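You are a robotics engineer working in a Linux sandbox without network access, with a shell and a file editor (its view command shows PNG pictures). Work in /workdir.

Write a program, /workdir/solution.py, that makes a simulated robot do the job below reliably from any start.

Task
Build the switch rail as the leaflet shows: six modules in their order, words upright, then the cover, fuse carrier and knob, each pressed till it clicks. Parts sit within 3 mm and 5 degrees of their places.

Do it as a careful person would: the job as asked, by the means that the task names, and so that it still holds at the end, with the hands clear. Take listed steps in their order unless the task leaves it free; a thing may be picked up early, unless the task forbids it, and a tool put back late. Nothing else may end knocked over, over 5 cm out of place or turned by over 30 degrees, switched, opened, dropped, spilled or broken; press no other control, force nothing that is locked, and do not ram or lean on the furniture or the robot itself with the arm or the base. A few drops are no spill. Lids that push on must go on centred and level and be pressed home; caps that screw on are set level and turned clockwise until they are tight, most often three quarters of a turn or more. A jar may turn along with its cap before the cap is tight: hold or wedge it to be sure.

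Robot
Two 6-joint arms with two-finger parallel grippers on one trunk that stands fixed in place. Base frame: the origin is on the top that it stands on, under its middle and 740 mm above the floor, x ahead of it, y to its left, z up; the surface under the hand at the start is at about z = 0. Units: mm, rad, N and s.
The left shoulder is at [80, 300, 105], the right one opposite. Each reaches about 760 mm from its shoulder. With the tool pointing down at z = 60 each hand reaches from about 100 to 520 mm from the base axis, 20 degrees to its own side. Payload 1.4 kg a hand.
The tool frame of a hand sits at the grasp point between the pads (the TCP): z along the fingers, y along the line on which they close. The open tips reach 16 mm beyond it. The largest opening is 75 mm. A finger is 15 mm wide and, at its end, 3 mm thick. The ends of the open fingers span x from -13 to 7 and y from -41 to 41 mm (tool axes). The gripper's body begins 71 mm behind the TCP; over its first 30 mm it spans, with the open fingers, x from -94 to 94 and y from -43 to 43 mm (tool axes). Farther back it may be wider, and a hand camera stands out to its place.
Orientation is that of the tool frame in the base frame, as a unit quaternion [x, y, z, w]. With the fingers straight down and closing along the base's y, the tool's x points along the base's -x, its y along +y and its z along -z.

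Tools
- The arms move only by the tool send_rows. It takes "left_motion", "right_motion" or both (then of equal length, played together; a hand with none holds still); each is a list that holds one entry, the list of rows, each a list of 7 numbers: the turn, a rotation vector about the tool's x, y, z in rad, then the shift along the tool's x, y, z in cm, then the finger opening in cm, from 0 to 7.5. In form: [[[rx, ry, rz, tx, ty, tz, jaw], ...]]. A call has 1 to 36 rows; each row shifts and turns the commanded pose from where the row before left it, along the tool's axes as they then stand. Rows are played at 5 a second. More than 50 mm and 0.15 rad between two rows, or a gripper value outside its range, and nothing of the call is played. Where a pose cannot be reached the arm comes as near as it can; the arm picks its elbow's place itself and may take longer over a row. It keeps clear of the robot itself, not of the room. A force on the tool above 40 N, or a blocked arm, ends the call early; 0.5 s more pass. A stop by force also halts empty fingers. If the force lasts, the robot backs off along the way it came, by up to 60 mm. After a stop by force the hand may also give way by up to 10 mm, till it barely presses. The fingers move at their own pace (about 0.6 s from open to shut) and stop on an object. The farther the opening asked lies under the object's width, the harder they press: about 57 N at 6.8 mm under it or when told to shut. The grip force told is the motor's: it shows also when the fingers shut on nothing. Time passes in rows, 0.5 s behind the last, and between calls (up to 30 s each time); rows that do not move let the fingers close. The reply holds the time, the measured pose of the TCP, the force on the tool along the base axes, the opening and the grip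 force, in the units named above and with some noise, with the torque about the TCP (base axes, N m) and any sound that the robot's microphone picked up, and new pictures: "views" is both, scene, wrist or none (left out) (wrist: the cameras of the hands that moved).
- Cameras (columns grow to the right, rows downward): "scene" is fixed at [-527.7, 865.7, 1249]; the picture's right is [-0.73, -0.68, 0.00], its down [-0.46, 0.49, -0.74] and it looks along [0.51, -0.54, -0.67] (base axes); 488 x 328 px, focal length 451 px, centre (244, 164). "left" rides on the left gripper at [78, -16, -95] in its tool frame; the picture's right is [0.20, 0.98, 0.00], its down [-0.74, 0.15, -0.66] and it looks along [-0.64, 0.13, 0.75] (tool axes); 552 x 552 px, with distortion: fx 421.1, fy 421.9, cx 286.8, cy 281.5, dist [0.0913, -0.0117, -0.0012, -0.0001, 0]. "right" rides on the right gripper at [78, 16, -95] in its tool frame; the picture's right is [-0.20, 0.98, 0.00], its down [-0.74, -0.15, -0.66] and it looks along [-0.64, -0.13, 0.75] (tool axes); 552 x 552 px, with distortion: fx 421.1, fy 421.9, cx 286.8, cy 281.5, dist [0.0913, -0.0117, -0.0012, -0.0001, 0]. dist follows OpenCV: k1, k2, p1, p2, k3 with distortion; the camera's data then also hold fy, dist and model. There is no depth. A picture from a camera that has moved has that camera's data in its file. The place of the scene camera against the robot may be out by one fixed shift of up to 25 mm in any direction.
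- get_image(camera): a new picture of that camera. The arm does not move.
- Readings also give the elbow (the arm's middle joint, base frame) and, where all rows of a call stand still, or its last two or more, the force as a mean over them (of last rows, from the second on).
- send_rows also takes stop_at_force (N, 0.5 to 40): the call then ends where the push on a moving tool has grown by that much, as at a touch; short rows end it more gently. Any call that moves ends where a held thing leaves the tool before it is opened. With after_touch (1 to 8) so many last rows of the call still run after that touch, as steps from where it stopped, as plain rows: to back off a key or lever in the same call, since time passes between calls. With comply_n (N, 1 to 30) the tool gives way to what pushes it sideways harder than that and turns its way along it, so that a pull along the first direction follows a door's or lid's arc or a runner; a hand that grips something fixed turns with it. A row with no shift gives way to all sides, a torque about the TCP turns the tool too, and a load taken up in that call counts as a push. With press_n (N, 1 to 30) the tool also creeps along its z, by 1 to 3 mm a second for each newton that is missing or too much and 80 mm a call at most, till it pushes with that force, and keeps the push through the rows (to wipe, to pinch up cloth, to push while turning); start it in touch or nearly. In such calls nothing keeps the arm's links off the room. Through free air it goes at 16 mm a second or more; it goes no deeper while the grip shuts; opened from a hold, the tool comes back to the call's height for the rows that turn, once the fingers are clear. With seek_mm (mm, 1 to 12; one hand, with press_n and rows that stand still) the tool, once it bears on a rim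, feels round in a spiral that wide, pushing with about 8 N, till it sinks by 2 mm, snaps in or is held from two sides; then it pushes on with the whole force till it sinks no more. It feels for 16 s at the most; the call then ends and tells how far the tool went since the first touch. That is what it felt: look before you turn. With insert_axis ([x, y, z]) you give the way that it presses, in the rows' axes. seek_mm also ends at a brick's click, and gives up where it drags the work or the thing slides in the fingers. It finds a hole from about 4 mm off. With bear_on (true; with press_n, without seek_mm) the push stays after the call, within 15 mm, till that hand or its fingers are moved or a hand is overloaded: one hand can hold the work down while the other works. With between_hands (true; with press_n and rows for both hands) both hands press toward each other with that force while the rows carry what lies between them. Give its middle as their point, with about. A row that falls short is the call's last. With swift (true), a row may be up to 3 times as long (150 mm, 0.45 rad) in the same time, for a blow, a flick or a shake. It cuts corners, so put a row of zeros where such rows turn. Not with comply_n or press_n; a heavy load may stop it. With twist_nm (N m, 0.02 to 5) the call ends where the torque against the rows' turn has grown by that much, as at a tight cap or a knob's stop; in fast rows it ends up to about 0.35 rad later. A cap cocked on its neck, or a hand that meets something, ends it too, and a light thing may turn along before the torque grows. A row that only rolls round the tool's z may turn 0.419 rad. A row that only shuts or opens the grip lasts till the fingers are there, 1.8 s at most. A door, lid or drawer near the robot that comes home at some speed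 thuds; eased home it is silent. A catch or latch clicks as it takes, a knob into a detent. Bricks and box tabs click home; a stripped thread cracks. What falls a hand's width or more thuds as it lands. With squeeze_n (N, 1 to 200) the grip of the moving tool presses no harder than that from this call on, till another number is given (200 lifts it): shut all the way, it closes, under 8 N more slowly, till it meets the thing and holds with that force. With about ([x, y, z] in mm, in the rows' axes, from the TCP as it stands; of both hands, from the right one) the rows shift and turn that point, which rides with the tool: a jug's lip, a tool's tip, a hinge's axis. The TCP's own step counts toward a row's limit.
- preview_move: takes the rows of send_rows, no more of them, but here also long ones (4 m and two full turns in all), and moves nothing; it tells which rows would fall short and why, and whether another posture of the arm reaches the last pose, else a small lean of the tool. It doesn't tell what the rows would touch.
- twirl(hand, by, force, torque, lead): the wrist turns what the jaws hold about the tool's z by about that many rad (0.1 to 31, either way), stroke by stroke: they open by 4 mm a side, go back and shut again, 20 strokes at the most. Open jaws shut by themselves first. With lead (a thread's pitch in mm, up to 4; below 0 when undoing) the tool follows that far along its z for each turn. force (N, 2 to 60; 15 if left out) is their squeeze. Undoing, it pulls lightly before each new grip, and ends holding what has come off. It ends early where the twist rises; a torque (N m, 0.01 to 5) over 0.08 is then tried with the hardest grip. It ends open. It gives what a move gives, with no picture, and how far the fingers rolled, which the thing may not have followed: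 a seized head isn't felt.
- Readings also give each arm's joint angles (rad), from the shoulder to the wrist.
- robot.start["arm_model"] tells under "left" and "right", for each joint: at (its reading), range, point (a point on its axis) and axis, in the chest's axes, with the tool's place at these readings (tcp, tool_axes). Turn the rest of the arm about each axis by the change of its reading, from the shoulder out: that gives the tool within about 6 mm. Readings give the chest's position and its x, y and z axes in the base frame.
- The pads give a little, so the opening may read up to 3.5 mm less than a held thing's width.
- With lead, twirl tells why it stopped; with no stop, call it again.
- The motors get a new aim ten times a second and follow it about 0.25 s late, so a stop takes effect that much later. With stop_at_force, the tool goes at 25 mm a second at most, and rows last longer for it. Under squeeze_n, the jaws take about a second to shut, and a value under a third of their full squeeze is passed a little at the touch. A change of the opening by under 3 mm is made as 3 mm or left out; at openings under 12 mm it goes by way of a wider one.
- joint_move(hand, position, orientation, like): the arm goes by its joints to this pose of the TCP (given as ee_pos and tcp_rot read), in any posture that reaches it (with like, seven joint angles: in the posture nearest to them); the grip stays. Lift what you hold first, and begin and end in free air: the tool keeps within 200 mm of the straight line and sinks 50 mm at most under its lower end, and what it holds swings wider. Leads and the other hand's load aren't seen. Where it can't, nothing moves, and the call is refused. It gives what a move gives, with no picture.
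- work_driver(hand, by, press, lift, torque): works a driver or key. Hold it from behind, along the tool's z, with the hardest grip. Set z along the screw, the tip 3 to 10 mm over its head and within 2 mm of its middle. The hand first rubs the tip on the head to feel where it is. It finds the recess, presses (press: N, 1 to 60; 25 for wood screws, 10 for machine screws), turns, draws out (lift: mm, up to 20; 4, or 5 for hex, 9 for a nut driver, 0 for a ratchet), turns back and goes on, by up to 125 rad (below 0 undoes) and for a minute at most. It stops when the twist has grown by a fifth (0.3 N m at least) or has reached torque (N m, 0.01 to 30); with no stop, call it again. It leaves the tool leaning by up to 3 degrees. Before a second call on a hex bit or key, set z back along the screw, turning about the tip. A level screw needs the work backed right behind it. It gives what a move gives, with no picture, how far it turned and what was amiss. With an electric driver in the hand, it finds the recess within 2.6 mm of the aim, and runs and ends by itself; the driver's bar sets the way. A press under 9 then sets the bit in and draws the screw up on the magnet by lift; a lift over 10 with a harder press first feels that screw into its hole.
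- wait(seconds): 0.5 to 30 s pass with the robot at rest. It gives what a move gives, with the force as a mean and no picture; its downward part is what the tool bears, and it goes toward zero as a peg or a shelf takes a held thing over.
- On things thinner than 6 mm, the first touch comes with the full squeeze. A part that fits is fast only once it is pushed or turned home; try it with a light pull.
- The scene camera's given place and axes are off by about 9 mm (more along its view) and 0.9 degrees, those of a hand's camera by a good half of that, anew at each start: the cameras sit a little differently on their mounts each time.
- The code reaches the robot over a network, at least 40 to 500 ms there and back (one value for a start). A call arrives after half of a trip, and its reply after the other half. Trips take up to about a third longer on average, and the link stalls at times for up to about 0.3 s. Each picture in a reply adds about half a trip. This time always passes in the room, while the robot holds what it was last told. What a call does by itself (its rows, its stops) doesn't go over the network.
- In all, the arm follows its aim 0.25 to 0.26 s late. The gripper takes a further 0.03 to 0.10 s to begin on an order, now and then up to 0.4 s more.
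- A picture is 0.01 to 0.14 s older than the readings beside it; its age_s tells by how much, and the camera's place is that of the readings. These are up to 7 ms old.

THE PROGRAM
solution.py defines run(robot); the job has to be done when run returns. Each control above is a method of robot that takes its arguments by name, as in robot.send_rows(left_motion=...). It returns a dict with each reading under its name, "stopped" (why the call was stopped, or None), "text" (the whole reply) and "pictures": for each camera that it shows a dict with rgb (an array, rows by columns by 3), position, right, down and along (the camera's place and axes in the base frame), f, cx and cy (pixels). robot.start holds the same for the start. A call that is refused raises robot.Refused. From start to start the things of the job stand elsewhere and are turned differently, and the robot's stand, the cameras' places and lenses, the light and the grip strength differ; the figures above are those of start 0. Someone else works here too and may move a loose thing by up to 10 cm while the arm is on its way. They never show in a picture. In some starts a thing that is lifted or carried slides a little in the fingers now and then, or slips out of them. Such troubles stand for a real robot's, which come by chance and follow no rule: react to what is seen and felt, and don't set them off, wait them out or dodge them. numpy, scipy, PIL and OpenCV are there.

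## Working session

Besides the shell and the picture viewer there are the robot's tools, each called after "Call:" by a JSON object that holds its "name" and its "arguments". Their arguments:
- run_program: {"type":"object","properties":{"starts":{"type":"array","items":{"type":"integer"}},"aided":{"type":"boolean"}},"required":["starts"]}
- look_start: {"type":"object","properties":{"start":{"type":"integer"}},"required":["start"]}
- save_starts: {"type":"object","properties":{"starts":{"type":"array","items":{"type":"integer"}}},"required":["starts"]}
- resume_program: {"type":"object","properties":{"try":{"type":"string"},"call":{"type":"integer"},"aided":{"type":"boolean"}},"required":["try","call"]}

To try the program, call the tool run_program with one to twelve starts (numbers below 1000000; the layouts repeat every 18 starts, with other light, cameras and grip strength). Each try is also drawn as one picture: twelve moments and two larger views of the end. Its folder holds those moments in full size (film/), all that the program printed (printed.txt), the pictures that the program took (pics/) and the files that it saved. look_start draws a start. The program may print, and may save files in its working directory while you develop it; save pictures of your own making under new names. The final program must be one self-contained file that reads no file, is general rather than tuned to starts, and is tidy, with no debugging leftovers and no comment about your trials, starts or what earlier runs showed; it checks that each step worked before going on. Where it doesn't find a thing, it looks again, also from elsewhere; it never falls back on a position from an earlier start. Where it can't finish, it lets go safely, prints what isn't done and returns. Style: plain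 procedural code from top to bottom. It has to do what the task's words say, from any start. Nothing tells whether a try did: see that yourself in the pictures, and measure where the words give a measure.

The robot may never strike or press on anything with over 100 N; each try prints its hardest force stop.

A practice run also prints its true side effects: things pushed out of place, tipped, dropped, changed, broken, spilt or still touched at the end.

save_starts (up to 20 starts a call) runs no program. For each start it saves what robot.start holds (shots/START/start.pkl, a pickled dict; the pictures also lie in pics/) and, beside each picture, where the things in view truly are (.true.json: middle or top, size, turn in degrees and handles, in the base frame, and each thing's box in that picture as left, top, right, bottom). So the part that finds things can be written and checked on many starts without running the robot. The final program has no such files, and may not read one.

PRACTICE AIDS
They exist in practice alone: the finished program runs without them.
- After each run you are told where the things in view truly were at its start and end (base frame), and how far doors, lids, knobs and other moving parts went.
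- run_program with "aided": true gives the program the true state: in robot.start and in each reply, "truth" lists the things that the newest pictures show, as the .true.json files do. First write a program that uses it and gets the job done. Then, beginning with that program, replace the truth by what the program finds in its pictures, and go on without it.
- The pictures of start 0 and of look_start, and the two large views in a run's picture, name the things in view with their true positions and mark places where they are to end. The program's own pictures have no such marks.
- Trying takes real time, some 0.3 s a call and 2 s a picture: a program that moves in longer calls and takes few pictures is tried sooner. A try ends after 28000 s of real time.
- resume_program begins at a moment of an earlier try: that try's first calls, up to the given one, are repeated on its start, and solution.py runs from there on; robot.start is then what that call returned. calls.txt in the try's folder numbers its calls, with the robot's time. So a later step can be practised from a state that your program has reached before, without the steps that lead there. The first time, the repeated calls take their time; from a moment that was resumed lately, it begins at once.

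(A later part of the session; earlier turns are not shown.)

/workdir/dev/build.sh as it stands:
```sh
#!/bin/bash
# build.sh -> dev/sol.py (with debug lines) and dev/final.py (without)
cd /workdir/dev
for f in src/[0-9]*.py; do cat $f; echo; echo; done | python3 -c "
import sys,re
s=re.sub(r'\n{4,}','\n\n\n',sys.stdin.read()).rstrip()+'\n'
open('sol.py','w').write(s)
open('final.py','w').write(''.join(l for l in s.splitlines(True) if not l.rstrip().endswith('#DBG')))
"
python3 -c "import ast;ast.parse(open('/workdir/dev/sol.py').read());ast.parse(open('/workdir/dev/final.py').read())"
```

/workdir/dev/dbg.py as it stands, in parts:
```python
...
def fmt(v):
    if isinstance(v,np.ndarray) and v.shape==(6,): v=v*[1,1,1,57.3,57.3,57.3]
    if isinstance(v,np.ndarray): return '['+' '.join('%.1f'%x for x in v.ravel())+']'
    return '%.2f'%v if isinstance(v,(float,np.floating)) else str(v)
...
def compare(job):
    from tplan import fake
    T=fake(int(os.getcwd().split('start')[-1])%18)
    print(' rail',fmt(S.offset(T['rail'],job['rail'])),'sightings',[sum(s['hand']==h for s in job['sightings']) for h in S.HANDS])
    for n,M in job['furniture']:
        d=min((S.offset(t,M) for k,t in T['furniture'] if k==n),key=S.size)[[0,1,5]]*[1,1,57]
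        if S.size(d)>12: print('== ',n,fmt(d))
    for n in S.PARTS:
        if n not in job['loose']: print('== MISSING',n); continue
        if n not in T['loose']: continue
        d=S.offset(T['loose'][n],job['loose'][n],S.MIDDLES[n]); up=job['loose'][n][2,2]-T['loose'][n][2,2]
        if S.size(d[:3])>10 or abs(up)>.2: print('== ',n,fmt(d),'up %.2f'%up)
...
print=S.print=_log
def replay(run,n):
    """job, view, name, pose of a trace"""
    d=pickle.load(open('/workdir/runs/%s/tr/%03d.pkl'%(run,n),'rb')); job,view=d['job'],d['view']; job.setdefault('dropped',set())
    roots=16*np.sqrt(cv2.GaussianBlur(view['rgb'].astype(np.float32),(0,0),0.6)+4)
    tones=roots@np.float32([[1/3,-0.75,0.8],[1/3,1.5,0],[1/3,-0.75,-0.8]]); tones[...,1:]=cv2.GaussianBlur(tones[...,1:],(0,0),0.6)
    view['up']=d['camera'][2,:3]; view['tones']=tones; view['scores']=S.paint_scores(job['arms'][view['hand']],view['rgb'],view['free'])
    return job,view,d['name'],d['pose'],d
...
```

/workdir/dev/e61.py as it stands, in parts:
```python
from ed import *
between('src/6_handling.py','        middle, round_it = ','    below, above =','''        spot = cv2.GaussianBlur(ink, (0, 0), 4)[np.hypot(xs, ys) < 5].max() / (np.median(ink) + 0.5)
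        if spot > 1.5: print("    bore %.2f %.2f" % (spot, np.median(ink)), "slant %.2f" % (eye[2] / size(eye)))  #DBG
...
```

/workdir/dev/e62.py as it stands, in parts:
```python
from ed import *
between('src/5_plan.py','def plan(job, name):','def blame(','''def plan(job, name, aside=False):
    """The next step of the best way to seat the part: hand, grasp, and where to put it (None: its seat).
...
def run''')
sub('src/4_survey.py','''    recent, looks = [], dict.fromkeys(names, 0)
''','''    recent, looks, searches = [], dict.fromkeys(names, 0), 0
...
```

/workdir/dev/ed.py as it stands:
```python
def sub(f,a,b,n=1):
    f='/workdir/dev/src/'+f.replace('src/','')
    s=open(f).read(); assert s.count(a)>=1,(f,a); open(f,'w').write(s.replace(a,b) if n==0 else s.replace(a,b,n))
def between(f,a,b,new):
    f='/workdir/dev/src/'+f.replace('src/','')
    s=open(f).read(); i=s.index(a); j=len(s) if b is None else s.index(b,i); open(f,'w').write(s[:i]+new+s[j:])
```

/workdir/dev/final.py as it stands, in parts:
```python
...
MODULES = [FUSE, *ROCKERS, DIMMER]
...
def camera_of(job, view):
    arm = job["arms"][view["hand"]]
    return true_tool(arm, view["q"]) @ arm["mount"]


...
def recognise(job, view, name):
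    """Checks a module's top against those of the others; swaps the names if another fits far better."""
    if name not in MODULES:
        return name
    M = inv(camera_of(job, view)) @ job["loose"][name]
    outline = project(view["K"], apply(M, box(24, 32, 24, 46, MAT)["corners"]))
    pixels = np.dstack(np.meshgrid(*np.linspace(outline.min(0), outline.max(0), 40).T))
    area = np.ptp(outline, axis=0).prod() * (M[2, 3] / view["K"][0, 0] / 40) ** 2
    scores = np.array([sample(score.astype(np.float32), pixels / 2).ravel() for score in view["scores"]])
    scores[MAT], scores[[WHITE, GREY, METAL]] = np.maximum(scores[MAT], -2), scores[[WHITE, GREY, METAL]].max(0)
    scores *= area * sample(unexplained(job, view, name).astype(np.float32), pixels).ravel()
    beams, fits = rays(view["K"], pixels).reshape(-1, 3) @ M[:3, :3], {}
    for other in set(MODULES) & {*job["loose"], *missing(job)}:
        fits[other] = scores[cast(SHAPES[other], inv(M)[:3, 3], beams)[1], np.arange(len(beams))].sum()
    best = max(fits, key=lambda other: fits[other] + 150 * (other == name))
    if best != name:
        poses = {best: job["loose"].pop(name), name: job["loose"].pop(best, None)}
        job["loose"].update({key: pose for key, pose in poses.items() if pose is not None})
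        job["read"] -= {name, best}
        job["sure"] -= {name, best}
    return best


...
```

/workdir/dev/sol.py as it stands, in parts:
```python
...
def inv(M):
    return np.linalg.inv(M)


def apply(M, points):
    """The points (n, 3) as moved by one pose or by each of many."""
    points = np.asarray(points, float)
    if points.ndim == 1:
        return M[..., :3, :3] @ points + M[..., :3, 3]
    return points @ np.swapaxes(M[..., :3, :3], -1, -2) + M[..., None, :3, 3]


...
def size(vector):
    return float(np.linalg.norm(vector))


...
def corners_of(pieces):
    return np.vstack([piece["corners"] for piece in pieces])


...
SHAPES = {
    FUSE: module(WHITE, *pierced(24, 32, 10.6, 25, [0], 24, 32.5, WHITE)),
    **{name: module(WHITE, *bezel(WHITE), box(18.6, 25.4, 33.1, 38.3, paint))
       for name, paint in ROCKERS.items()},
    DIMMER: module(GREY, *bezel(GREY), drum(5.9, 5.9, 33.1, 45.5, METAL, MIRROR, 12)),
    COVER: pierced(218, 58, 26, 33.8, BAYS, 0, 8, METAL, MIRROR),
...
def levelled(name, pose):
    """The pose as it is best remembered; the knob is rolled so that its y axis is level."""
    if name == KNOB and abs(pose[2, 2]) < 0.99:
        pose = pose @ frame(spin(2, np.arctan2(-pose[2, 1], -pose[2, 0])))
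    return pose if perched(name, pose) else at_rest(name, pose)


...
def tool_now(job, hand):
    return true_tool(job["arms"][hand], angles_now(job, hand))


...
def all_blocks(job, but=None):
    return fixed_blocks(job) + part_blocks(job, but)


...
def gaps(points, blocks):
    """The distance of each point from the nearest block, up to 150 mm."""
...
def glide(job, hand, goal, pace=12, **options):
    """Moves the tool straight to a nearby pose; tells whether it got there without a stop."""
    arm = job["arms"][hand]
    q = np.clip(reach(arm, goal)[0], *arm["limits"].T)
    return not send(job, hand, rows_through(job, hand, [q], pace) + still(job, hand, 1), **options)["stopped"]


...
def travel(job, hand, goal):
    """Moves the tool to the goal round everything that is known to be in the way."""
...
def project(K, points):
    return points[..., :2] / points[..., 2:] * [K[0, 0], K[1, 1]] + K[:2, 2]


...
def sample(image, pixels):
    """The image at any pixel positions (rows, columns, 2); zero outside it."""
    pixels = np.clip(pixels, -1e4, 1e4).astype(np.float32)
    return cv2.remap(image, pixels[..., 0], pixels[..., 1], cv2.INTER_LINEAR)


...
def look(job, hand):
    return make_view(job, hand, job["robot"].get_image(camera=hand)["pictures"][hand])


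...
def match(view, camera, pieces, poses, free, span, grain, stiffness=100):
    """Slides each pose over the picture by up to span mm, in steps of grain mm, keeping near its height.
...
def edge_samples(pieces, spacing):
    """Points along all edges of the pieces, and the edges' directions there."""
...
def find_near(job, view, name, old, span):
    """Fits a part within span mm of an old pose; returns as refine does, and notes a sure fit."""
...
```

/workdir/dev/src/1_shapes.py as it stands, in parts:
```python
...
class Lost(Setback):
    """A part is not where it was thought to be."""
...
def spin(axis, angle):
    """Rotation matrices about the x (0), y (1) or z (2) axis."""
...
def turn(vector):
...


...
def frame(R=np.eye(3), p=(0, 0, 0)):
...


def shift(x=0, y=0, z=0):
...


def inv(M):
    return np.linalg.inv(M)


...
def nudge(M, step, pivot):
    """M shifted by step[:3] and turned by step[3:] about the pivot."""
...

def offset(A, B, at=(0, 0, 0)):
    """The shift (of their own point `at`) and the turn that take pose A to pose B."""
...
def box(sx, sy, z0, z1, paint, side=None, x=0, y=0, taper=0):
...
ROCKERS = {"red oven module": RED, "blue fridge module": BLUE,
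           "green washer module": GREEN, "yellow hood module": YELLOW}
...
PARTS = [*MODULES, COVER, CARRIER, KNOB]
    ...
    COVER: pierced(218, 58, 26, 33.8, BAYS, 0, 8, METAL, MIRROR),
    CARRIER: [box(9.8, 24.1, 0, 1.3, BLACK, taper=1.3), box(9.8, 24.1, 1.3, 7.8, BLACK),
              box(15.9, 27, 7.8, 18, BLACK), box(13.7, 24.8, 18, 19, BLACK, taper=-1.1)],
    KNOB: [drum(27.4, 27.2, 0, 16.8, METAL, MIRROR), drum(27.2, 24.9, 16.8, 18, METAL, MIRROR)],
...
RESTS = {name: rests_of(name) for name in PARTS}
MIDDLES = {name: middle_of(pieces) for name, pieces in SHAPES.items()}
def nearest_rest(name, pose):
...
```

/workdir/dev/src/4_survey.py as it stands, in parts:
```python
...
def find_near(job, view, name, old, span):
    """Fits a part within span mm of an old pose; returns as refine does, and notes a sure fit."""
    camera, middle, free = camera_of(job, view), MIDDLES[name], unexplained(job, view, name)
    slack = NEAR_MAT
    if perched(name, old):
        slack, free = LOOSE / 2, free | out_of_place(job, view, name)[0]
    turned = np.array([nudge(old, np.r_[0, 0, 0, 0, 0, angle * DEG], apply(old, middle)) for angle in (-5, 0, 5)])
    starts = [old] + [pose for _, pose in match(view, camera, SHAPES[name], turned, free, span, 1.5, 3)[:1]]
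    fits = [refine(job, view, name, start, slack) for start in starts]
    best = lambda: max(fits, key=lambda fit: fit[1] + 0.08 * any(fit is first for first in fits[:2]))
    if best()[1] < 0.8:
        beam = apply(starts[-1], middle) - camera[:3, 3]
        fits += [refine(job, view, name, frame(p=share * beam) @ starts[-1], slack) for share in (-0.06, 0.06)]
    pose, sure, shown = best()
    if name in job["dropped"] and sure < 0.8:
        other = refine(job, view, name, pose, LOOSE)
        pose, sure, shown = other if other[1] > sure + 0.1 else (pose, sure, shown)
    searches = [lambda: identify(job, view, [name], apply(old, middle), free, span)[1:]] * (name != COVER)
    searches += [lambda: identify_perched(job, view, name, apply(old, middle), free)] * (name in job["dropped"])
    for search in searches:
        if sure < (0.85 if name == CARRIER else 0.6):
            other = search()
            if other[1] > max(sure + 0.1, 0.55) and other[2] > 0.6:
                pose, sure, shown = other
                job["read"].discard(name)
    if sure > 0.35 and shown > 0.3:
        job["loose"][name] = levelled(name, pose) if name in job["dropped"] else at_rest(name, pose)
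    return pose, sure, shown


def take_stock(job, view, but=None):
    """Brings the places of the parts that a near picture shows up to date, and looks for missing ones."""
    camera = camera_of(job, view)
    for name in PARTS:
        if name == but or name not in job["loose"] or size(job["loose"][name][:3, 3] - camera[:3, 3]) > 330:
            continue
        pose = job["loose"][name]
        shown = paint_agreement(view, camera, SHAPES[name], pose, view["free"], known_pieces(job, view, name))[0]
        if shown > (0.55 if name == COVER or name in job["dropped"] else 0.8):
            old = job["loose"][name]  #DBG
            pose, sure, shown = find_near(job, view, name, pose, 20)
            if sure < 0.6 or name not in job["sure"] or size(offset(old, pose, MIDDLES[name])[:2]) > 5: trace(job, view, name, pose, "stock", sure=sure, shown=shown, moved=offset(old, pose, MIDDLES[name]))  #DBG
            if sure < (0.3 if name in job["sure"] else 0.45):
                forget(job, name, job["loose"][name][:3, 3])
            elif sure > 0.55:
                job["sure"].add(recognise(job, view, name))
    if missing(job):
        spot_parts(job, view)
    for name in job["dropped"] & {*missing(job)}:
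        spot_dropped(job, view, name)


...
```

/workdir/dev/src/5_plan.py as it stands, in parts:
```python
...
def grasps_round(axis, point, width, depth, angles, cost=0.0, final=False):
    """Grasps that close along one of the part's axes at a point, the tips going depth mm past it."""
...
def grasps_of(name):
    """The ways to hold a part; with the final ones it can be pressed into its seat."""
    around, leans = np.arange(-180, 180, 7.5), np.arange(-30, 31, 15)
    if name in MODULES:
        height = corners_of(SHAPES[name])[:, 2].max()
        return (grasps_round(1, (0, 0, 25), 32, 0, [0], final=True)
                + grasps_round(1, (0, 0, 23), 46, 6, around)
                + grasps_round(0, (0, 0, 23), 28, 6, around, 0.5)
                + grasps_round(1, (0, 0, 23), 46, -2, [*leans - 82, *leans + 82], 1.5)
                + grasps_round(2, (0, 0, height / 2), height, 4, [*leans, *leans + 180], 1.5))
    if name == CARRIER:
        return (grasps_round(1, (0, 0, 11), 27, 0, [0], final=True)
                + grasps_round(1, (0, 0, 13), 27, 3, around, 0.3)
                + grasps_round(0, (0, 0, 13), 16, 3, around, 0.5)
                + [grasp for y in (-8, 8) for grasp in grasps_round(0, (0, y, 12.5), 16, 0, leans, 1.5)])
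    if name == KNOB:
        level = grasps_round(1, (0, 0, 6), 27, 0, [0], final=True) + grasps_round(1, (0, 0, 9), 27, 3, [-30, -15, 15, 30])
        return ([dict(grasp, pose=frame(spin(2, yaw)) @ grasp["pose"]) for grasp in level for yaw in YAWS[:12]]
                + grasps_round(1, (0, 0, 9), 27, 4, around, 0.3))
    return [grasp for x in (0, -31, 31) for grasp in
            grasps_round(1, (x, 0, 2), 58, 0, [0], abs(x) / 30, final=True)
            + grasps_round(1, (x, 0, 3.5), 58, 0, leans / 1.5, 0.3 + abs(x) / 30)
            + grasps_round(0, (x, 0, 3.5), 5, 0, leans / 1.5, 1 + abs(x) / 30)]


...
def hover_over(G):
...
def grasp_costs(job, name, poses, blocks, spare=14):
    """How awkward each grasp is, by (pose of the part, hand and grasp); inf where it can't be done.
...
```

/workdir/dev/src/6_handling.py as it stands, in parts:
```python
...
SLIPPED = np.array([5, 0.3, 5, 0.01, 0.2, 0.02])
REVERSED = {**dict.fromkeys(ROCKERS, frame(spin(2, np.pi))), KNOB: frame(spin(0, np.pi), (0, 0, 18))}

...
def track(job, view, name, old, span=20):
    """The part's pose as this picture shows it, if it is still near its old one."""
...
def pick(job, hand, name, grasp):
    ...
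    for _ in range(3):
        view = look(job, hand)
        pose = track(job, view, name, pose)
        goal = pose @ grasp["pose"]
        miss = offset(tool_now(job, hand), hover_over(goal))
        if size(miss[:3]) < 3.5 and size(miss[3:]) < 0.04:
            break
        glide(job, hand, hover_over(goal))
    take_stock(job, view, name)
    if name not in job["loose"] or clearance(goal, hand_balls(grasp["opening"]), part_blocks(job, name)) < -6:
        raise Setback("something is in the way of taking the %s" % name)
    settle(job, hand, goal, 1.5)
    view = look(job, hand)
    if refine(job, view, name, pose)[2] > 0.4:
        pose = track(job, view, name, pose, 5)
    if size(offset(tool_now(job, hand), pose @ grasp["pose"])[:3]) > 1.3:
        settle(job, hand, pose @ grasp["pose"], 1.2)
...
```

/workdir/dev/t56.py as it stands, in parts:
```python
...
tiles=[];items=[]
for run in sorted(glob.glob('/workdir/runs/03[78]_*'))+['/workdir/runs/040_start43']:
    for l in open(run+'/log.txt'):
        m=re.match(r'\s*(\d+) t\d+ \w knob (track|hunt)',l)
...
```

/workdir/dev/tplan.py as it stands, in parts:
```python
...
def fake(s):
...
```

View /workdir/dev/v/a.png

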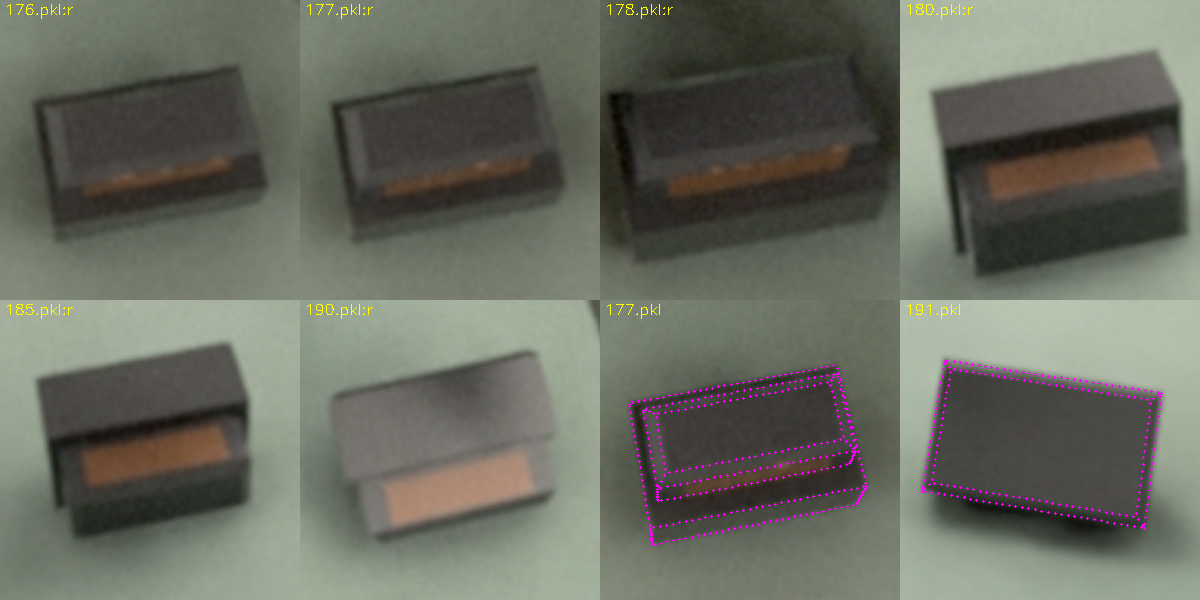

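```bash
cd /workdir/dev; cat > t60.py <<'E'
from dbg import *
from builtins import print
import glob,re
tiles=[];items=[];cols=[]
for run in sorted(glob.glob('/workdir/runs/03[78]_*'))+['/workdir/runs/041_start43']:
    for l in open(run+'/log.txt'):
        m=re.match(r'\s*(\d+) t\d+ \w fuse c track sure=(0.8[5-9]|0.9|1)',l)
        if m: items.append((os.path.basename(run),int(m.group(1))))
for run,n in items:
    job,view,name,pose,d=replay(run,n)
    M=S.inv(d['camera'])@pose; eye=S.inv(M)[:3,3]
    if abs(eye[0])/S.size(eye)<.45: continue
    ys,zs=np.meshgrid(np.arange(-15,15,.15),np.arange(12,-3,-.15))
    P=np.dstack([0*ys+4.9*np.sign(eye[0]),ys,zs]); px=S.project(view['K'],S.apply(M,P))
    im=S.sample(view['rgb'],px).copy()
    lg=np.log(im[(abs(ys)<6)&(abs(zs-3.5)<1)].astype(float).mean(0)+8)@np.float32([[1/3,-.5,1],[1/3,1,0],[1/3,-.5,-1]])-job['arms'][view['hand']]['mat']
    print(run,n,lg,[int(view['scores'][p][int(px[56,100,1]/2),int(px[56,100,0]/2)]) for p in (S.WOOD,S.CARD,S.ORANGE,S.RED)])
    im=(255*(im/255.)**.6).astype(np.uint8)
    im[(abs(abs(ys)-9)<.08)&(zs<0)]=255; im[((abs(zs-1.5)<.08)|(abs(zs-7.5)<.08))&(abs(ys)>12.5)]=255
    cv2.putText(im,'%s:%d %+d'%(run[-2:],n,np.sign(eye[0])),(2,10),0,.35,(255,0,255)); tiles.append(im)
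while len(tiles)%5: tiles.append(tiles[0]*0)
cv2.imwrite('v/a.png',np.vstack([np.hstack(tiles[i:i+5]) for i in range(0,len(tiles),5)])[...,::-1])
E
python3 t60.py | tail -24
```

```text
038_start32 132 [-1.49 -0.08  0.32] [0, 0, -2, 0]
038_start33 131 [-1.09 -0.06  0.11] [-4, -4, -4, -3]
038_start33 136 [-1.19 -0.06  0.11] [-4, -3, -4, -3]
038_start34 133 [-1.27 -0.01  0.04] [-4, -4, -4, -3]
038_start34 134 [-1.4  -0.06  0.27] [-1, 0, -1, 0]
038_start35 123 [-1.01 -0.1   0.17] [-4, -3, -4, -3]
038_start43 144 [-1.39 -0.03  0.02] [-4, -4, -4, -3]
038_start43 146 [-1.26 -0.09  0.3 ] [-1, 0, -2, 0]
038_start43 148 [-1.42 -0.02  0.03] [-4, -4, -4, -3]
038_start43 151 [-1.24 -0.08  0.24] [-2, -1, -3, -1]
038_start57 139 [-1.01 -0.08  0.26] [0, 0, -2, 0]
038_start57 153 [-1.09 -0.08  0.22] [-1, 0, -2, 0]
038_start60 142 [-1.63 -0.01  0.06] [-4, -4, -4, -3]
038_start60 143 [-1.62 -0.02  0.08] [-4, -4, -4, -2]
038_start60 144 [-1.61 -0.06  0.37] [-1, 0, -1, 0]
038_start60 146 [-1.5  -0.01  0.05] [-4, -4, -4, -3]
038_start60 149 [-1.47 -0.06  0.33] [0, 0, -1, 0]
038_start63 131 [-1.15 -0.04  0.05] [-3, -3, -4, -3]
038_start63 132 [-1.14 -0.03  0.02] [-4, -4, -4, -3]
038_start63 133 [-1.16 -0.1   0.34] [0, 0, -1, 0]
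038_start64 139 [-1.16 -0.09  0.33] [0, 0, -2, 0]
041_start43 171 [-1.25 -0.1   0.34] [0, 0, -1, 0]
041_start43 185 [-0.91 -0.13  0.81] [-4, 0, 0, 0]
041_start43 197 [-1.34 -0.08  0.29] [0, 0, -1, 0]
```

View /workdir/dev/v/a.png

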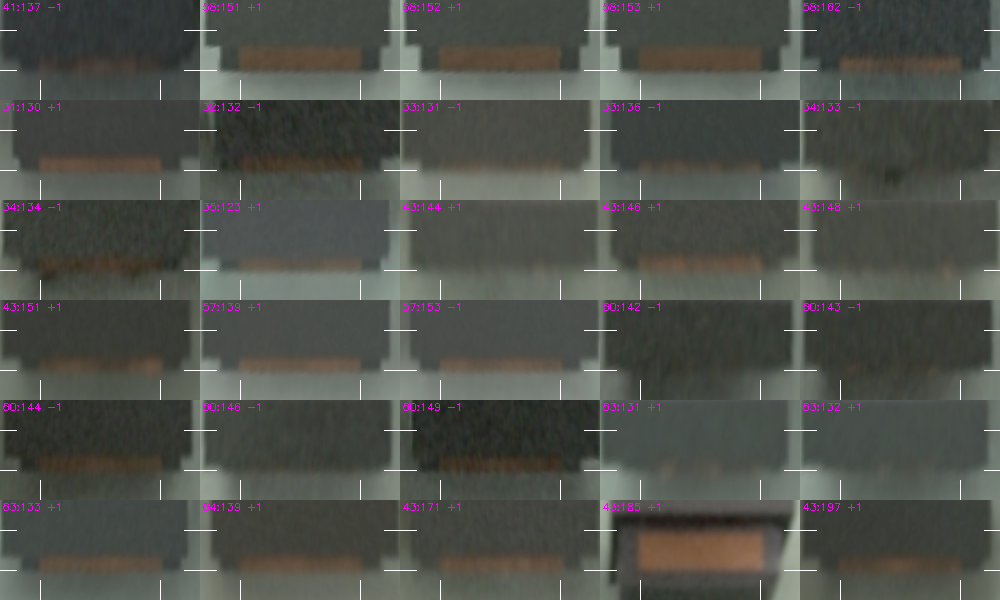

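```bash
cd /workdir/dev; python3 - <<'E'
from ed import *
sub('src/1_shapes.py','''box(9.8, 24.1, 1.3, 7.8, BLACK),
''','''box(9.8, 24.1, 1.3, 7.8, BLACK), box(10, 18.2, 1.5, 7.3, CARD),
''')
E
./build.sh; cat > t61.py <<'E'
from dbg import *
from builtins import print
import glob,re
np.set_printoptions(precision=1)
for run in ['/workdir/runs/038_start%d'%s for s in (32,33,34,60,63)]+['/workdir/runs/041_start43']:
    for l in open(run+'/log.txt'):
        m=re.match(r'\s*(\d+) t\d+ \w fuse c (track|stock) sure=([0-9.]+)',l)
        if not m or int(m.group(1))<100: continue
        job,view,name,pose,d=replay(os.path.basename(run),int(m.group(1)))
        mv=d['info']['moved']; mid=S.MIDDLES[name]
        R=S.turn(-mv[3:]); old=S.nudge(pose,-mv,S.apply(pose,mid))
        p,sure,shown=S.find_near(job,view,name,old,20)
        print(run[-2:],m.group(1),m.group(3),'%.2f'%sure,fmt(S.offset(pose,p,mid)),'rest',S.nearest_rest(name,pose),S.nearest_rest(name,p),'mid',S.apply(p,mid) if '041' in run else '')
E
python3 t61.py > t61.txt; awk '{a+=$3;b+=$4;n++} END{print a/n,b/n}' t61.txt; grep -v "^43" t61.txt | awk '$3-$4>0.08 || $4-$3>0.08' ; grep "^43" t61.txt
```

```text
0.900577 0.911923
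34 132 0.85 0.75 [0.0 0.0 -0.1 0.1 -0.1 -0.0] rest 0 0 mid 
43 169 0.96 0.96 [-0.0 0.0 0.0 0.0 0.0 -0.0] rest 0 0 mid [ 351.6 -380.6    7.2]
43 170 0.96 0.96 [0.0 -0.0 -0.0 0.0 -0.0 0.0] rest 0 0 mid [ 352.2 -380.9    6.1]
43 171 0.97 0.98 [0.0 -0.0 -0.0 -0.0 0.1 -0.0] rest 0 0 mid [ 351.6 -380.9    8.2]
43 173 0.89 0.91 [0.9 0.3 -1.3 94.2 -48.3 73.4] rest 1 7 mid [ 376.7 -243.5    3.7]
43 174 0.82 0.87 [-5.5 -2.0 6.7 -49.6 -92.2 -64.4] rest 1 7 mid [ 371.7 -246.1    8.7]
43 175 0.94 0.90 [-4.7 -1.7 5.9 -1.4 -0.3 179.3] rest 7 7 mid [ 372.  -246.2    8.7]
43 176 0.93 0.78 [-0.0 -0.0 -0.0 0.1 -0.1 0.0] rest 7 7 mid [ 371.2 -246.4   10. ]
43 177 0.95 0.78 [-0.1 0.0 0.2 0.2 -0.3 0.1] rest 7 7 mid [ 371.2 -246.8   10.4]
43 178 0.79 0.83 [0.0 -0.1 -0.2 0.3 -0.1 0.1] rest 7 7 mid [ 371.6 -245.6    8.8]
43 180 0.62 0.96 [-0.7 -19.1 2.6 -1.7 -173.3 -40.4] rest 1 4 mid [157.1  22.6   9.3]
43 181 0.82 0.91 [0.4 -1.7 -0.9 39.0 -0.7 3.4] rest 1 3 mid [155.9  12.4   9.6]
43 182 0.83 0.96 [0.3 -0.6 -2.7 41.7 -0.9 2.3] rest 1 3 mid [155.5  12.7   9. ]
43 183 0.94 0.94 [0.1 -0.1 0.0 -0.1 -0.1 0.8] rest 3 3 mid [155.2  12.8   8.7]
43 184 0.76 0.83 [0.7 -1.3 0.4 -87.8 -6.0 3.5] rest 0 3 mid [156.1  13.5   7.8]
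43 185 0.89 0.91 [-0.0 -0.8 0.1 -0.3 165.4 69.9] rest 4 3 mid [155.9  22.2   8.7]
43 186 0.73 0.73 [0.0 -0.0 -0.0 -0.0 0.0 -0.0] rest 4 4 mid [154.8  14.    6.2]
43 187 0.64 0.86 [-0.1 -10.8 -5.4 6.5 -160.7 -80.5] rest 4 3 mid [155.2  12.6   7.8]
43 188 0.77 0.77 [0.0 0.0 0.0 0.0 0.0 0.0] rest 3 3 mid [154.9  14.3   7.1]
43 189 0.80 0.87 [0.5 -0.2 0.1 87.4 -1.2 1.9] rest 7 4 mid [155.1  13.2   7.6]
43 190 0.78 0.95 [0.1 -0.1 0.1 -0.8 155.9 89.7] rest 3 4 mid [156.1  19.6  11. ]
43 191 0.73 0.73 [-0.0 0.0 0.0 0.0 0.0 0.0] rest 3 3 mid [156.1  13.5   8.7]
43 192 0.74 0.87 [1.0 0.3 -1.1 12.7 -152.0 -93.4] rest 3 4 mid [157.   13.7   7.7]
43 193 0.88 0.88 [0.0 0.0 0.0 -0.0 -0.0 0.0] rest 3 3 mid [156.2  12.8   8.1]
43 195 1.00 1.00 [-0.0 0.0 -0.0 0.0 -0.0 0.0] rest 0 0 mid [155.8  92.   10. ]
43 196 0.96 0.96 [0.0 0.0 -0.0 0.0 -0.0 0.0] rest 0 0 mid [155.6  90.7   9.8]
43 197 0.99 0.99 [-0.0 -0.0 0.0 -0.0 0.0 0.0] rest 0 0 mid [156.   90.3   9.3]
```

```bash
cd /workdir/dev; python3 zoom.py 3 2 100 ../runs/041_start30/tr/{120,121,123}.pkl; cat > t62.py <<'E'
from dbg import *
from builtins import print
job,view,name,pose,d=replay('041_start30',123); job['loose'][name]=S.levelled(name,pose)
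print(S.nearest_rest(name,pose),S.apply(pose,S.MIDDLES[name]),pose[:3,:3])
for k,M in job['furniture']: print(k,M[:2,3],np.degrees(np.arctan2(M[1,0],M[0,0])))
print(S.gaps(S.apply(job['loose'][name],S.corners_of(S.SHAPES[name])),S.all_blocks(job,name)).min())
E
python3 t62.py
```

```text
3 [ 363.89 -514.05   25.36] [[-0.13 -0.14  0.98]
 [ 0.99 -0.01  0.13]
 [-0.01  0.99  0.14]]
leaflet [481.41 -99.07] -89.03980902501472
carton [466.24 412.96] -92.8437827398364
carton [ 461.95 -595.51] -88.63641389612057
4.8496017
```

View /workdir/dev/v/a.png

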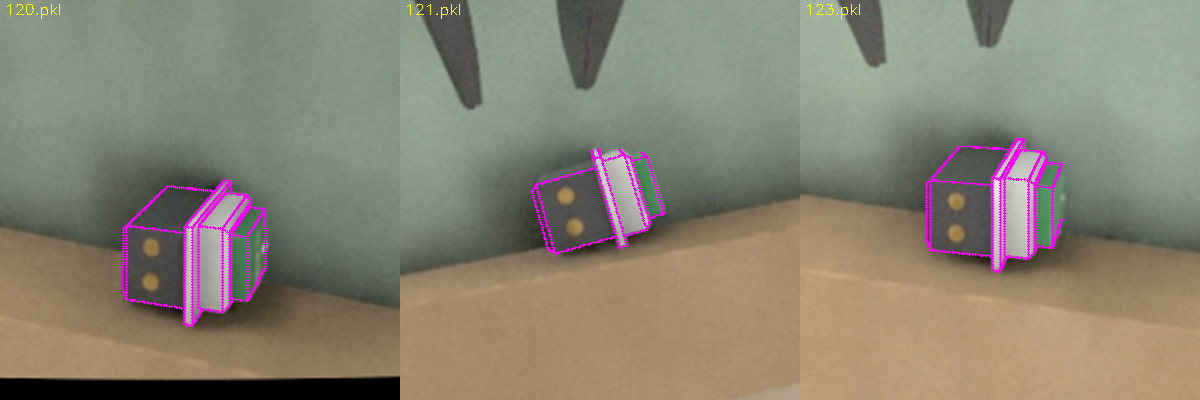

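```bash
cd /workdir/dev; python3 - <<'E'
from ed import *
sub('src/5_plan.py','''height, 4, [*leans, *leans + 180], 1.5))''','''height, 4, around[::2], 1.5))''')
sub('src/4_survey.py','''                pose, sure, shown = other
                job["read"].discard(name)
''','''                pose, sure, shown = other
                pose = min(pose, pose @ HALF_TURN, key=lambda twin: size(offset(old, twin)[3:]))
                job["read"].discard(name)
''')
sub('src/1_shapes.py','''def inv(M):''','''HALF_TURN = frame(spin(2, np.pi))


def inv(M):''')
sub('src/6_handling.py','dict.fromkeys(ROCKERS, frame(spin(2, np.pi)))','dict.fromkeys(ROCKERS, HALF_TURN)')
between('src/6_handling.py','    pose = job["loose"][name]\n    travel','    take_stock(job, view, name)','''    pose = planned = job["loose"][name]
    travel(job, hand, hover_over(pose @ grasp["pose"]))
    for _ in range(3):
        view = look(job, hand)
        pose = track(job, view, name, pose)
        goal, change = pose @ grasp["pose"], offset(planned, pose, MIDDLES[name])
        if size(change[:2]) > 10 or size(change[3:]) > 0.1:
            costs = grasp_costs(job, name, job["loose"][name][None], all_blocks(job, name), 7)
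            if np.isinf(costs[0, grasp["number"]]):
                raise Lost("the %s has to be taken in another way" % name)
        miss = offset(tool_now(job, hand), hover_over(goal))
        if size(miss[:3]) < 3.5 and size(miss[3:]) < 0.04:
            break
        glide(job, hand, hover_over(goal), stop_at_force=20)
''')
E
./build.sh; cat > t63.py <<'E'
from tplan import *
import builtins; P=builtins.print
rng=np.random.default_rng(int(sys.argv[1]))
bad=[];n=0
for s in range(18):
    job=fake(s)
    for k in range(14):
        name=rng.choice([p for p in S.PARTS if p in job['loose'] and p!=S.COVER]); i=S.PARTS.index(name)
        j=dict(job,loose={m:M for m,M in job['loose'].items() if S.PARTS.index(m)>i},seated=S.PARTS[:i])
        blocks=S.all_blocks(j); a=rng.uniform(0,6.3); p0=job['loose'][name][:3,3]*[1,1,0]
        r=rng.integers(len(S.RESTS[name])); M0=S.frame(S.spin(2,rng.uniform(0,6.3)))@S.RESTS[name][r]
        pts=S.edge_samples(S.SHAPES[name],6)[0]; M=None; hit=False
        for d in np.arange(0,rng.uniform(20,200),3):
            C=S.shift(*(p0+d*np.array([np.cos(a),np.sin(a),0])))@M0
            if S.gaps(S.apply(C,pts),blocks).min()<.5:
                if M is not None: hit=True; break
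            else: M=C
        if M is None: continue
        n+=1; c=S.grasp_costs(j,name,M[None],blocks,7)[0].min()
        if c>25:
            c0=S.grasp_costs(j,name,M[None],[],7)[0].min()
            near=int(np.argmin([S.gaps(S.apply(M,pts),[b]).min() for b in blocks]))
            P(s,name[:6],'rest',r,S.apply(M,S.MIDDLES[name])[:2].round(),'hit' if hit else '','c %.0f free %.0f'%(c,c0),'block',near,blocks[near][1].round())
P(n)
E
cd v; time python3 ../t63.py 0
```

```text
0 fuse c rest 3 [ 568. -447.]  c inf free inf block 6 [ 65. 180.  30.]
1 fuse c rest 6 [ 15. -63.] hit c inf free inf block 0 [  0.   0. 225.]
2 grey d rest 2 [-11. 113.]  c inf free 2 block 0 [  0.   0. 225.]
2 grey d rest 4 [ 51. 183.] hit c inf free 16 block 2 [ 40 102   8]
4 fuse c rest 6 [ 111. -246.] hit c inf free inf block 4 [ 40 102   8]
4 knob rest 2 [ 31. 184.] hit c inf free inf block 2 [ 40 102   8]
4 white  rest 5 [ 66. -31.] hit c inf free 1 block 0 [  0.   0. 225.]
5 yellow rest 5 [ 117. -240.] hit c inf free 17 block 4 [ 40 102   8]
8 knob rest 1 [245.  63.] hit c inf free 0 block 10 [142.  40.   6.]
13 green  rest 5 [ 128. -291.] hit c inf free inf block 3 [ 0.  0. 80.]
16 white  rest 2 [ 575. -270.]  c inf free 0 block 7 [213   3 170]
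16 knob rest 1 [116. 198.]  c 28 free 11 block 2 [ 40 102   8]
16 knob rest 0 [114. 265.] hit c inf free inf block 2 [ 40 102   8]
251
real	0m11.211s
user	0m10.825s
sys	0m0.150s
```

```bash
cd /workdir/dev; python3 - <<'E'
from ed import *
sub('src/4_survey.py','''    if name not in MODULES:
        return name
    M = inv(camera_of(job, view)) @ job["loose"][name]
''','''    M = inv(camera_of(job, view)) @ job["loose"][name]
    if name not in MODULES or inv(M)[2, 3] < -0.6 * size(M[:3, 3]):
        return name
''')
between('src/5_plan.py','''        level = grasps_round(1, (0, 0, 6), 27''','''        return ([dict(grasp''','''        level = (grasps_round(1, (0, 0, 6), 27, 0, [0], final=True)
                 + grasps_round(1, (0, 0, 9), 27, 3, [-30, -15, 15, 30, 180]))
''')
E
./build.sh; cd v; python3 ../tplan.py 6; python3 -m pyflakes ../final.py 2>/dev/null | head; cat ../../solution.py | head -5
```

```text
start 6 missing ['fuse carrier']
  white  r w46/60 -8>-8 (185,-90) c0.0 T5.1 | l seat c0.5
  red ov r w38/52 +31>+31 (165,-168) c2.9 T13.7 | l w46/60 -45>+38 (170,150) c1.3 T6.3 | l seat c0.1
  blue f l w46/60 -37>+45 (395,330) c0.5 T5.6 | l seat c0.1
  green  r w46/60 -37>+45 (350,-300) c2.1 T6.9 | r seat c0.0
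  yellow l w38/52 +8>+8 (429,168) c1.6 T11.4 | r w46/60 -45>+38 (320,-240) c0.7 T5.5 | r seat c0.0
  grey d l w46/60 -0>-0 (344,261) c0.0 T8.3 | r w46/60 -45>+38 (320,-240) c0.9 T5.7 | r seat c0.0
  cover  r seat c0.6
  knob   l seat c0.1
  time 61.81196641921997
import sys,os; sys.path.insert(0,'/workdir/dev')
from dbg import *
os.environ.setdefault('MAXSB','40')
start=int(os.getcwd().split('start')[-1]); rng=np.random.default_rng(start)
victims=set(rng.choice([n for n in S.PARTS if n!=S.COVER],4,replace=False))|({S.COVER} if rng.random()<.35 else set())
```

Call:
{"name": "run_program", "arguments": {"starts": [30,55,73,75,77,80,82,87]}}

```text
start 30: the program ran to its end; ended at 1403 s after 580 calls; force stops 0; side effects: none; picture: runs/042_start30/film.png
truly, at the start (base frame, mm): white fuse module middle [352.0, -262.0, 17.0], turned -13.0 degrees; red oven module middle [184.0, -153.0, 14.0], turned -15.0 degrees; blue fridge module middle [155.0, 33.0, 14.0], turned -2.0 degrees; green washer module middle [236.0, -392.0, 14.0], turned -135.0 degrees; yellow hood module middle [306.0, 230.0, 14.0], turned -107.0 degrees; grey dimmer module middle [228.0, 120.0, 14.0], turned 108.0 degrees; switch rail cover middle [382.0, -104.0, 4.0], turned 116.0 degrees; black fuse carrier middle [373.0, -362.0, 10.0], turned 8.0 degrees; dimmer knob middle [319.0, 88.0, 9.0], turned 46.0 degrees; rail housing carton middle [465.0, 410.0, 30.0], turned -92.0 degrees; switch rail leaflet middle [574.0, -97.0, 133.0], turned -90.0 degrees; rail module carton middle [465.0, -590.0, 30.0], turned -88.0 degrees
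truly, at the end (base frame, mm): red oven module middle [250.0, -44.0, 40.0], turned -90.0 degrees; blue fridge module middle [250.0, -75.0, 40.0], turned -90.0 degrees; green washer module middle [250.0, -106.0, 40.0], turned -90.0 degrees; yellow hood module middle [250.0, -137.0, 40.0], turned -90.0 degrees; grey dimmer module middle [250.0, -168.0, 43.0], turned -90.0 degrees; switch rail cover middle [250.0, -90.0, 48.0], turned -90.0 degrees; black fuse carrier middle [251.0, -13.0, 55.0], turned 90.0 degrees; dimmer knob middle [250.0, -168.0, 62.0], turned 156.0 degrees; rail housing carton middle [465.0, 410.0, 30.0], turned -92.0 degrees; rail module carton middle [465.0, -590.0, 30.0], turned -88.0 degrees
All nine parts are fitted.
== setbacks 8 cpu 272 wall 1548

start 55: the program ran to its end; ended at 1561 s after 651 calls; force stops 0; side effects: none; picture: runs/042_start55/film.png
truly, at the start (base frame, mm): white fuse module middle [200.0, -219.0, 17.0], turned -67.0 degrees; red oven module middle [339.0, -268.0, 14.0], turned 97.0 degrees; blue fridge module middle [378.0, 190.0, 14.0], turned -49.0 degrees; green washer module middle [271.0, -337.0, 14.0], turned -115.0 degrees; yellow hood module middle [319.0, 55.0, 14.0], turned -169.0 degrees; grey dimmer module middle [187.0, 20.0, 14.0], turned -99.0 degrees; switch rail cover middle [343.0, -113.0, 4.0], turned -86.0 degrees; black fuse carrier middle [159.0, -64.0, 10.0], turned 84.0 degrees; dimmer knob middle [240.0, 182.0, 9.0], turned -106.0 degrees; rail module carton middle [465.0, -490.0, 30.0], turned -88.0 degrees; switch rail leaflet middle [551.0, -121.0, 133.0], turned -97.0 degrees; rail housing carton middle [465.0, 510.0, 30.0], turned -92.0 degrees
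truly, at the end (base frame, mm): white fuse module middle [250.0, 87.0, 37.0], turned 90.0 degrees; red oven module middle [250.0, 57.0, 40.0], turned -90.0 degrees; blue fridge module middle [250.0, 26.0, 40.0], turned -90.0 degrees; green washer module middle [250.0, -6.0, 40.0], turned -90.0 degrees; yellow hood module middle [250.0, -37.0, 40.0], turned -90.0 degrees; grey dimmer module middle [250.0, -68.0, 43.0], turned 90.0 degrees; switch rail cover middle [250.0, 10.0, 48.0], turned -90.0 degrees; black fuse carrier middle [52.0, 48.0, 14.0], turned -153.0 degrees; dimmer knob middle [240.0, 182.0, 9.0], turned -106.0 degrees; rail module carton middle [465.0, -490.0, 30.0], turned -88.0 degrees; rail housing carton middle [465.0, 510.0, 30.0], turned -92.0 degrees
Giving up: the fuse carrier could not be fitted.
Not fitted: fuse carrier, knob.
== setbacks 33 cpu 271 wall 1639

start 73: the program ran to its end; ended at 1812 s after 690 calls; force stops 0; side effects: rail knob on the floor; picture: runs/042_start73/film.png
truly, at the start (base frame, mm): white fuse module middle [200.0, -219.0, 17.0], turned -67.0 degrees; red oven module middle [339.0, -268.0, 14.0], turned 97.0 degrees; blue fridge module middle [378.0, 190.0, 14.0], turned -49.0 degrees; green washer module middle [271.0, -337.0, 14.0], turned -115.0 degrees; yellow hood module middle [319.0, 55.0, 14.0], turned -169.0 degrees; grey dimmer module middle [187.0, 20.0, 14.0], turned -99.0 degrees; switch rail cover middle [343.0, -113.0, 4.0], turned -86.0 degrees; black fuse carrier middle [159.0, -64.0, 10.0], turned 84.0 degrees; dimmer knob middle [240.0, 182.0, 9.0], turned -106.0 degrees; rail module carton middle [465.0, -490.0, 30.0], turned -88.0 degrees; switch rail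 leaflet middle [551.0, -121.0, 133.0], turned -97.0 degrees; rail housing carton middle [465.0, 510.0, 30.0], turned -92.0 degrees
truly, at the end (base frame, mm): white fuse module middle [250.0, 88.0, 37.0], turned 90.0 degrees; red oven module middle [250.0, 56.0, 40.0], turned -90.0 degrees; blue fridge module middle [250.0, 25.0, 40.0], turned -90.0 degrees; green washer module middle [250.0, -5.0, 40.0], turned -90.0 degrees; yellow hood module middle [250.0, -37.0, 40.0], turned -90.0 degrees; grey dimmer module middle [250.0, -68.0, 43.0], turned -90.0 degrees; switch rail cover middle [250.0, 10.0, 48.0], turned -90.0 degrees; black fuse carrier middle [250.0, 88.0, 55.0], turned 90.0 degrees; rail module carton middle [465.0, -490.0, 30.0], turned -88.0 degrees; rail housing carton middle [465.0, 510.0, 30.0], turned -92.0 degrees
Giving up: not in sight: knob.
Not fitted: knob.
== setbacks 7 cpu 394 wall 1946

start 75: the program ran to its end; ended at 2035 s after 868 calls; force stops 1, the hardest at 43 N; side effects: none; picture: runs/042_start75/film.png
truly, at the start (base frame, mm): white fuse module middle [381.0, -259.0, 17.0], turned 132.0 degrees; red oven module middle [354.0, -131.0, 14.0], turned 130.0 degrees; blue fridge module middle [405.0, 213.0, 14.0], turned -147.0 degrees; green washer module middle [190.0, 131.0, 14.0], turned -170.0 degrees; yellow hood module middle [248.0, 247.0, 14.0], turned -103.0 degrees; grey dimmer module middle [279.0, 419.0, 14.0], turned 75.0 degrees; switch rail cover middle [438.0, 51.0, 4.0], turned 97.0 degrees; black fuse carrier middle [205.0, 56.0, 10.0], turned 42.0 degrees; dimmer knob middle [200.0, 362.0, 9.0], turned -27.0 degrees; rail module carton middle [515.0, -440.0, 30.0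], turned -88.0 degrees; rail housing carton middle [515.0, 560.0, 30.0], turned -92.0 degrees; switch rail leaflet middle [624.0, 60.0, 133.0], turned -90.0 degrees
truly, at the end (base frame, mm): red oven module middle [300.0, 107.0, 40.0], turned -90.0 degrees; blue fridge module middle [300.0, 76.0, 40.0], turned -90.0 degrees; green washer module middle [300.0, 45.0, 40.0], turned -90.0 degrees; yellow hood module middle [300.0, 14.0, 40.0], turned -90.0 degrees; grey dimmer module middle [300.0, -17.0, 43.0], turned 90.0 degrees; switch rail cover middle [300.0, 60.0, 48.0], turned 90.0 degrees; black fuse carrier middle [300.0, 138.0, 55.0], turned 89.0 degrees; dimmer knob middle [335.0, 390.0, 14.0], turned -1.0 degrees; rail module carton middle [515.0, -440.0, 30.0], turned -88.0 degrees; rail housing carton middle [515.0, 560.0, 30.0], turned -92.0 degrees
==  carton [12.3 -2.0 -0.7]
Giving up: the knob could not be fitted.
Not fitted: knob.
== setbacks 29 cpu 685 wall 2465

start 77: the program ran to its end; ended at 2981 s after 1099 calls; force stops 0; side effects: none; picture: runs/042_start77/film.png
truly, at the start (base frame, mm): white fuse module middle [407.0, -464.0, 17.0], turned 103.0 degrees; red oven module middle [155.0, -446.0, 14.0], turned -132.0 degrees; blue fridge module middle [342.0, 129.0, 14.0], turned -7.0 degrees; green washer module middle [390.0, -341.0, 14.0], turned -117.0 degrees; yellow hood module middle [192.0, -174.0, 14.0], turned -47.0 degrees; grey dimmer module middle [95.0, 89.0, 14.0], turned -52.0 degrees; switch rail cover middle [429.0, -84.0, 4.0], turned 78.0 degrees; black fuse carrier middle [279.0, -312.0, 10.0], turned 8.0 degrees; dimmer knob middle [212.0, -56.0, 9.0], turned 98.0 degrees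; rail housing carton middle [515.0, 360.0, 30.0], turned -92.0 degrees; switch rail leaflet middle [603.0, -236.0, 133.0], turned -88.0 degrees; rail module carton middle [515.0, -640.0, 30.0], turned -88.0 degrees
truly, at the end (base frame, mm): red oven module middle [300.0, -94.0, 40.0], turned -90.0 degrees; blue fridge module middle [300.0, -125.0, 40.0], turned -90.0 degrees; green washer module middle [300.0, -156.0, 40.0], turned -90.0 degrees; yellow hood module middle [300.0, -187.0, 40.0], turned -90.0 degrees; grey dimmer module middle [300.0, -218.0, 43.0], turned -90.0 degrees; switch rail cover middle [300.0, -140.0, 48.0], turned 90.0 degrees; black fuse carrier middle [301.0, -63.0, 55.0], turned 90.0 degrees; dimmer knob middle [421.0, -379.0, 9.0], turned 37.0 degrees; rail housing carton middle [515.0, 360.0, 30.0], turned -92.0 degrees; rail module carton middle [515.0, -640.0, 30.0], turned -88.0 degrees; switch rail leaflet middle [603.0, -236.0, 133.0], turned -88.0 degrees
Giving up: the knob could not be fitted.
Not fitted: knob.
== setbacks 27 cpu 1016 wall 3320

start 80: the program ran to its end; ended at 2937 s after 1136 calls; force stops 0; side effects: none; picture: runs/042_start80/film.png
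truly, at the start (base frame, mm): white fuse module middle [464.0, -266.0, 17.0], turned 96.0 degrees; red oven module middle [192.0, -40.0, 14.0], turned 158.0 degrees; blue fridge module middle [137.0, 196.0, 14.0], turned 60.0 degrees; green washer module middle [390.0, -216.0, 14.0], turned 140.0 degrees; yellow hood module middle [419.0, 198.0, 14.0], turned 156.0 degrees; grey dimmer module middle [478.0, 35.0, 14.0], turned 133.0 degrees; switch rail cover middle [371.0, -17.0, 4.0], turned 91.0 degrees; black fuse carrier middle [141.0, -392.0, 10.0], turned -14.0 degrees; dimmer knob middle [239.0, 77.0, 9.0], turned -51.0 degrees; rail housing carton middle [515.0, 460.0, 30.0], turned -92.0 degrees; rail module carton middle [515.0, -540.0, 30.0], turned -88.0 degrees; switch rail leaflet middle [624.0, -40.0, 133.0], turned -90.0 degrees
truly, at the end (base frame, mm): red oven module middle [300.0, 6.0, 40.0], turned -90.0 degrees; blue fridge module middle [300.0, -25.0, 40.0], turned -90.0 degrees; green washer module middle [300.0, -56.0, 40.0], turned -90.0 degrees; switch rail cover middle [300.0, -40.0, 48.0], turned 90.0 degrees; black fuse carrier middle [300.0, 38.0, 55.0], turned 90.0 degrees; dimmer knob middle [290.0, -313.0, 14.0], turned 180.0 degrees; rail housing carton middle [521.0, 458.0, 30.0], turned -91.0 degrees; rail module carton middle [515.0, -540.0, 30.0], turned -88.0 degrees
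Giving up: the knob could not be fitted.
Not fitted: knob.
== setbacks 27 cpu 1335 wall 3669

start 82: the program ran to its end; ended at 1546 s after 720 calls; force stops 0; side effects: none; picture: runs/042_start82/film.png
truly, at the start (base frame, mm): white fuse module middle [234.0, -344.0, 17.0], turned 11.0 degrees; blue fridge module middle [448.0, 141.0, 14.0], turned 169.0 degrees; green washer module middle [287.0, -261.0, 14.0], turned 180.0 degrees; yellow hood module middle [288.0, 254.0, 14.0], turned -7.0 degrees; grey dimmer module middle [132.0, 164.0, 14.0], turned 68.0 degrees; switch rail cover middle [358.0, -27.0, 4.0], turned -78.0 degrees; black fuse carrier middle [195.0, -57.0, 10.0], turned -39.0 degrees; dimmer knob middle [153.0, 44.0, 9.0], turned 120.0 degrees; rail housing carton middle [465.0, 410.0, 30.0], turned -92.0 degrees; switch rail leaflet middle [553.0, -157.0, 133.0], turned -87.0 degrees; rail module carton middle [465.0, -590.0, 30.0], turned -88.0 degrees
truly, at the end (base frame, mm): white fuse module middle [250.0, -12.0, 37.0], turned 90.0 degrees; red oven module middle [250.0, -44.0, 40.0], turned -90.0 degrees; blue fridge module middle [250.0, -74.0, 40.0], turned -90.0 degrees; green washer module middle [250.0, -106.0, 40.0], turned -90.0 degrees; yellow hood module middle [250.0, -137.0, 40.0], turned -90.0 degrees; grey dimmer module middle [250.0, -167.0, 43.0], turned 91.0 degrees; switch rail cover middle [250.0, -90.0, 48.0], turned -90.0 degrees; black fuse carrier middle [250.0, -12.0, 55.0], turned 90.0 degrees; dimmer knob middle [250.0, -167.0, 62.0], turned -160.0 degrees; rail module carton middle [465.0, -590.0, 30.0], turned -88.0 degrees; switch rail leaflet middle [553.0, -157.0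, 133.0], turned -87.0 degrees
==  leaflet [63.1 -112.9 20.4]
All nine parts are fitted.
== setbacks 12 cpu 366 wall 1806

start 87: the program ran to its end; ended at 1373 s after 661 calls; force stops 0; side effects: none; picture: runs/042_start87/film.png
truly, at the start (base frame, mm): white fuse module middle [468.0, -205.0, 17.0], turned -151.0 degrees; red oven module middle [402.0, -228.0, 14.0], turned -87.0 degrees; blue fridge module middle [392.0, 181.0, 14.0], turned -175.0 degrees; green washer module middle [191.0, -180.0, 14.0], turned -3.0 degrees; yellow hood module middle [328.0, 255.0, 14.0], turned 70.0 degrees; switch rail cover middle [383.0, -59.0, 4.0], turned -90.0 degrees; black fuse carrier middle [217.0, -63.0, 10.0], turned -14.0 degrees; dimmer knob middle [470.0, -28.0, 9.0], turned -133.0 degrees; rail housing carton middle [515.0, 460.0, 30.0], turned -92.0 degrees; rail module carton middle [515.0, -540.0, 30.0], turned -88.0 degrees; switch rail leaflet middle [624.0, -40.0, 133.0], turned -90.0 degrees
truly, at the end (base frame, mm): blue fridge module middle [300.0, -25.0, 40.0], turned -90.0 degrees; yellow hood module middle [328.0, 255.0, 14.0], turned 70.0 degrees; grey dimmer module middle [480.0, 72.0, 14.0], turned 141.0 degrees; switch rail cover middle [383.0, -59.0, 4.0], turned -90.0 degrees; black fuse carrier middle [217.0, -63.0, 10.0], turned -14.0 degrees; dimmer knob middle [470.0, -28.0, 9.0], turned -133.0 degrees; rail housing carton middle [515.0, 460.0, 30.0], turned -92.0 degrees; rail module carton middle [515.0, -540.0, 30.0], turned -88.0 degrees
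Giving up: the green washer module could not be fitted.
Not fitted: green washer module, yellow hood module, grey dimmer module, cover, fuse carrier, knob.
== setbacks 31 cpu 379 wall 1618
```

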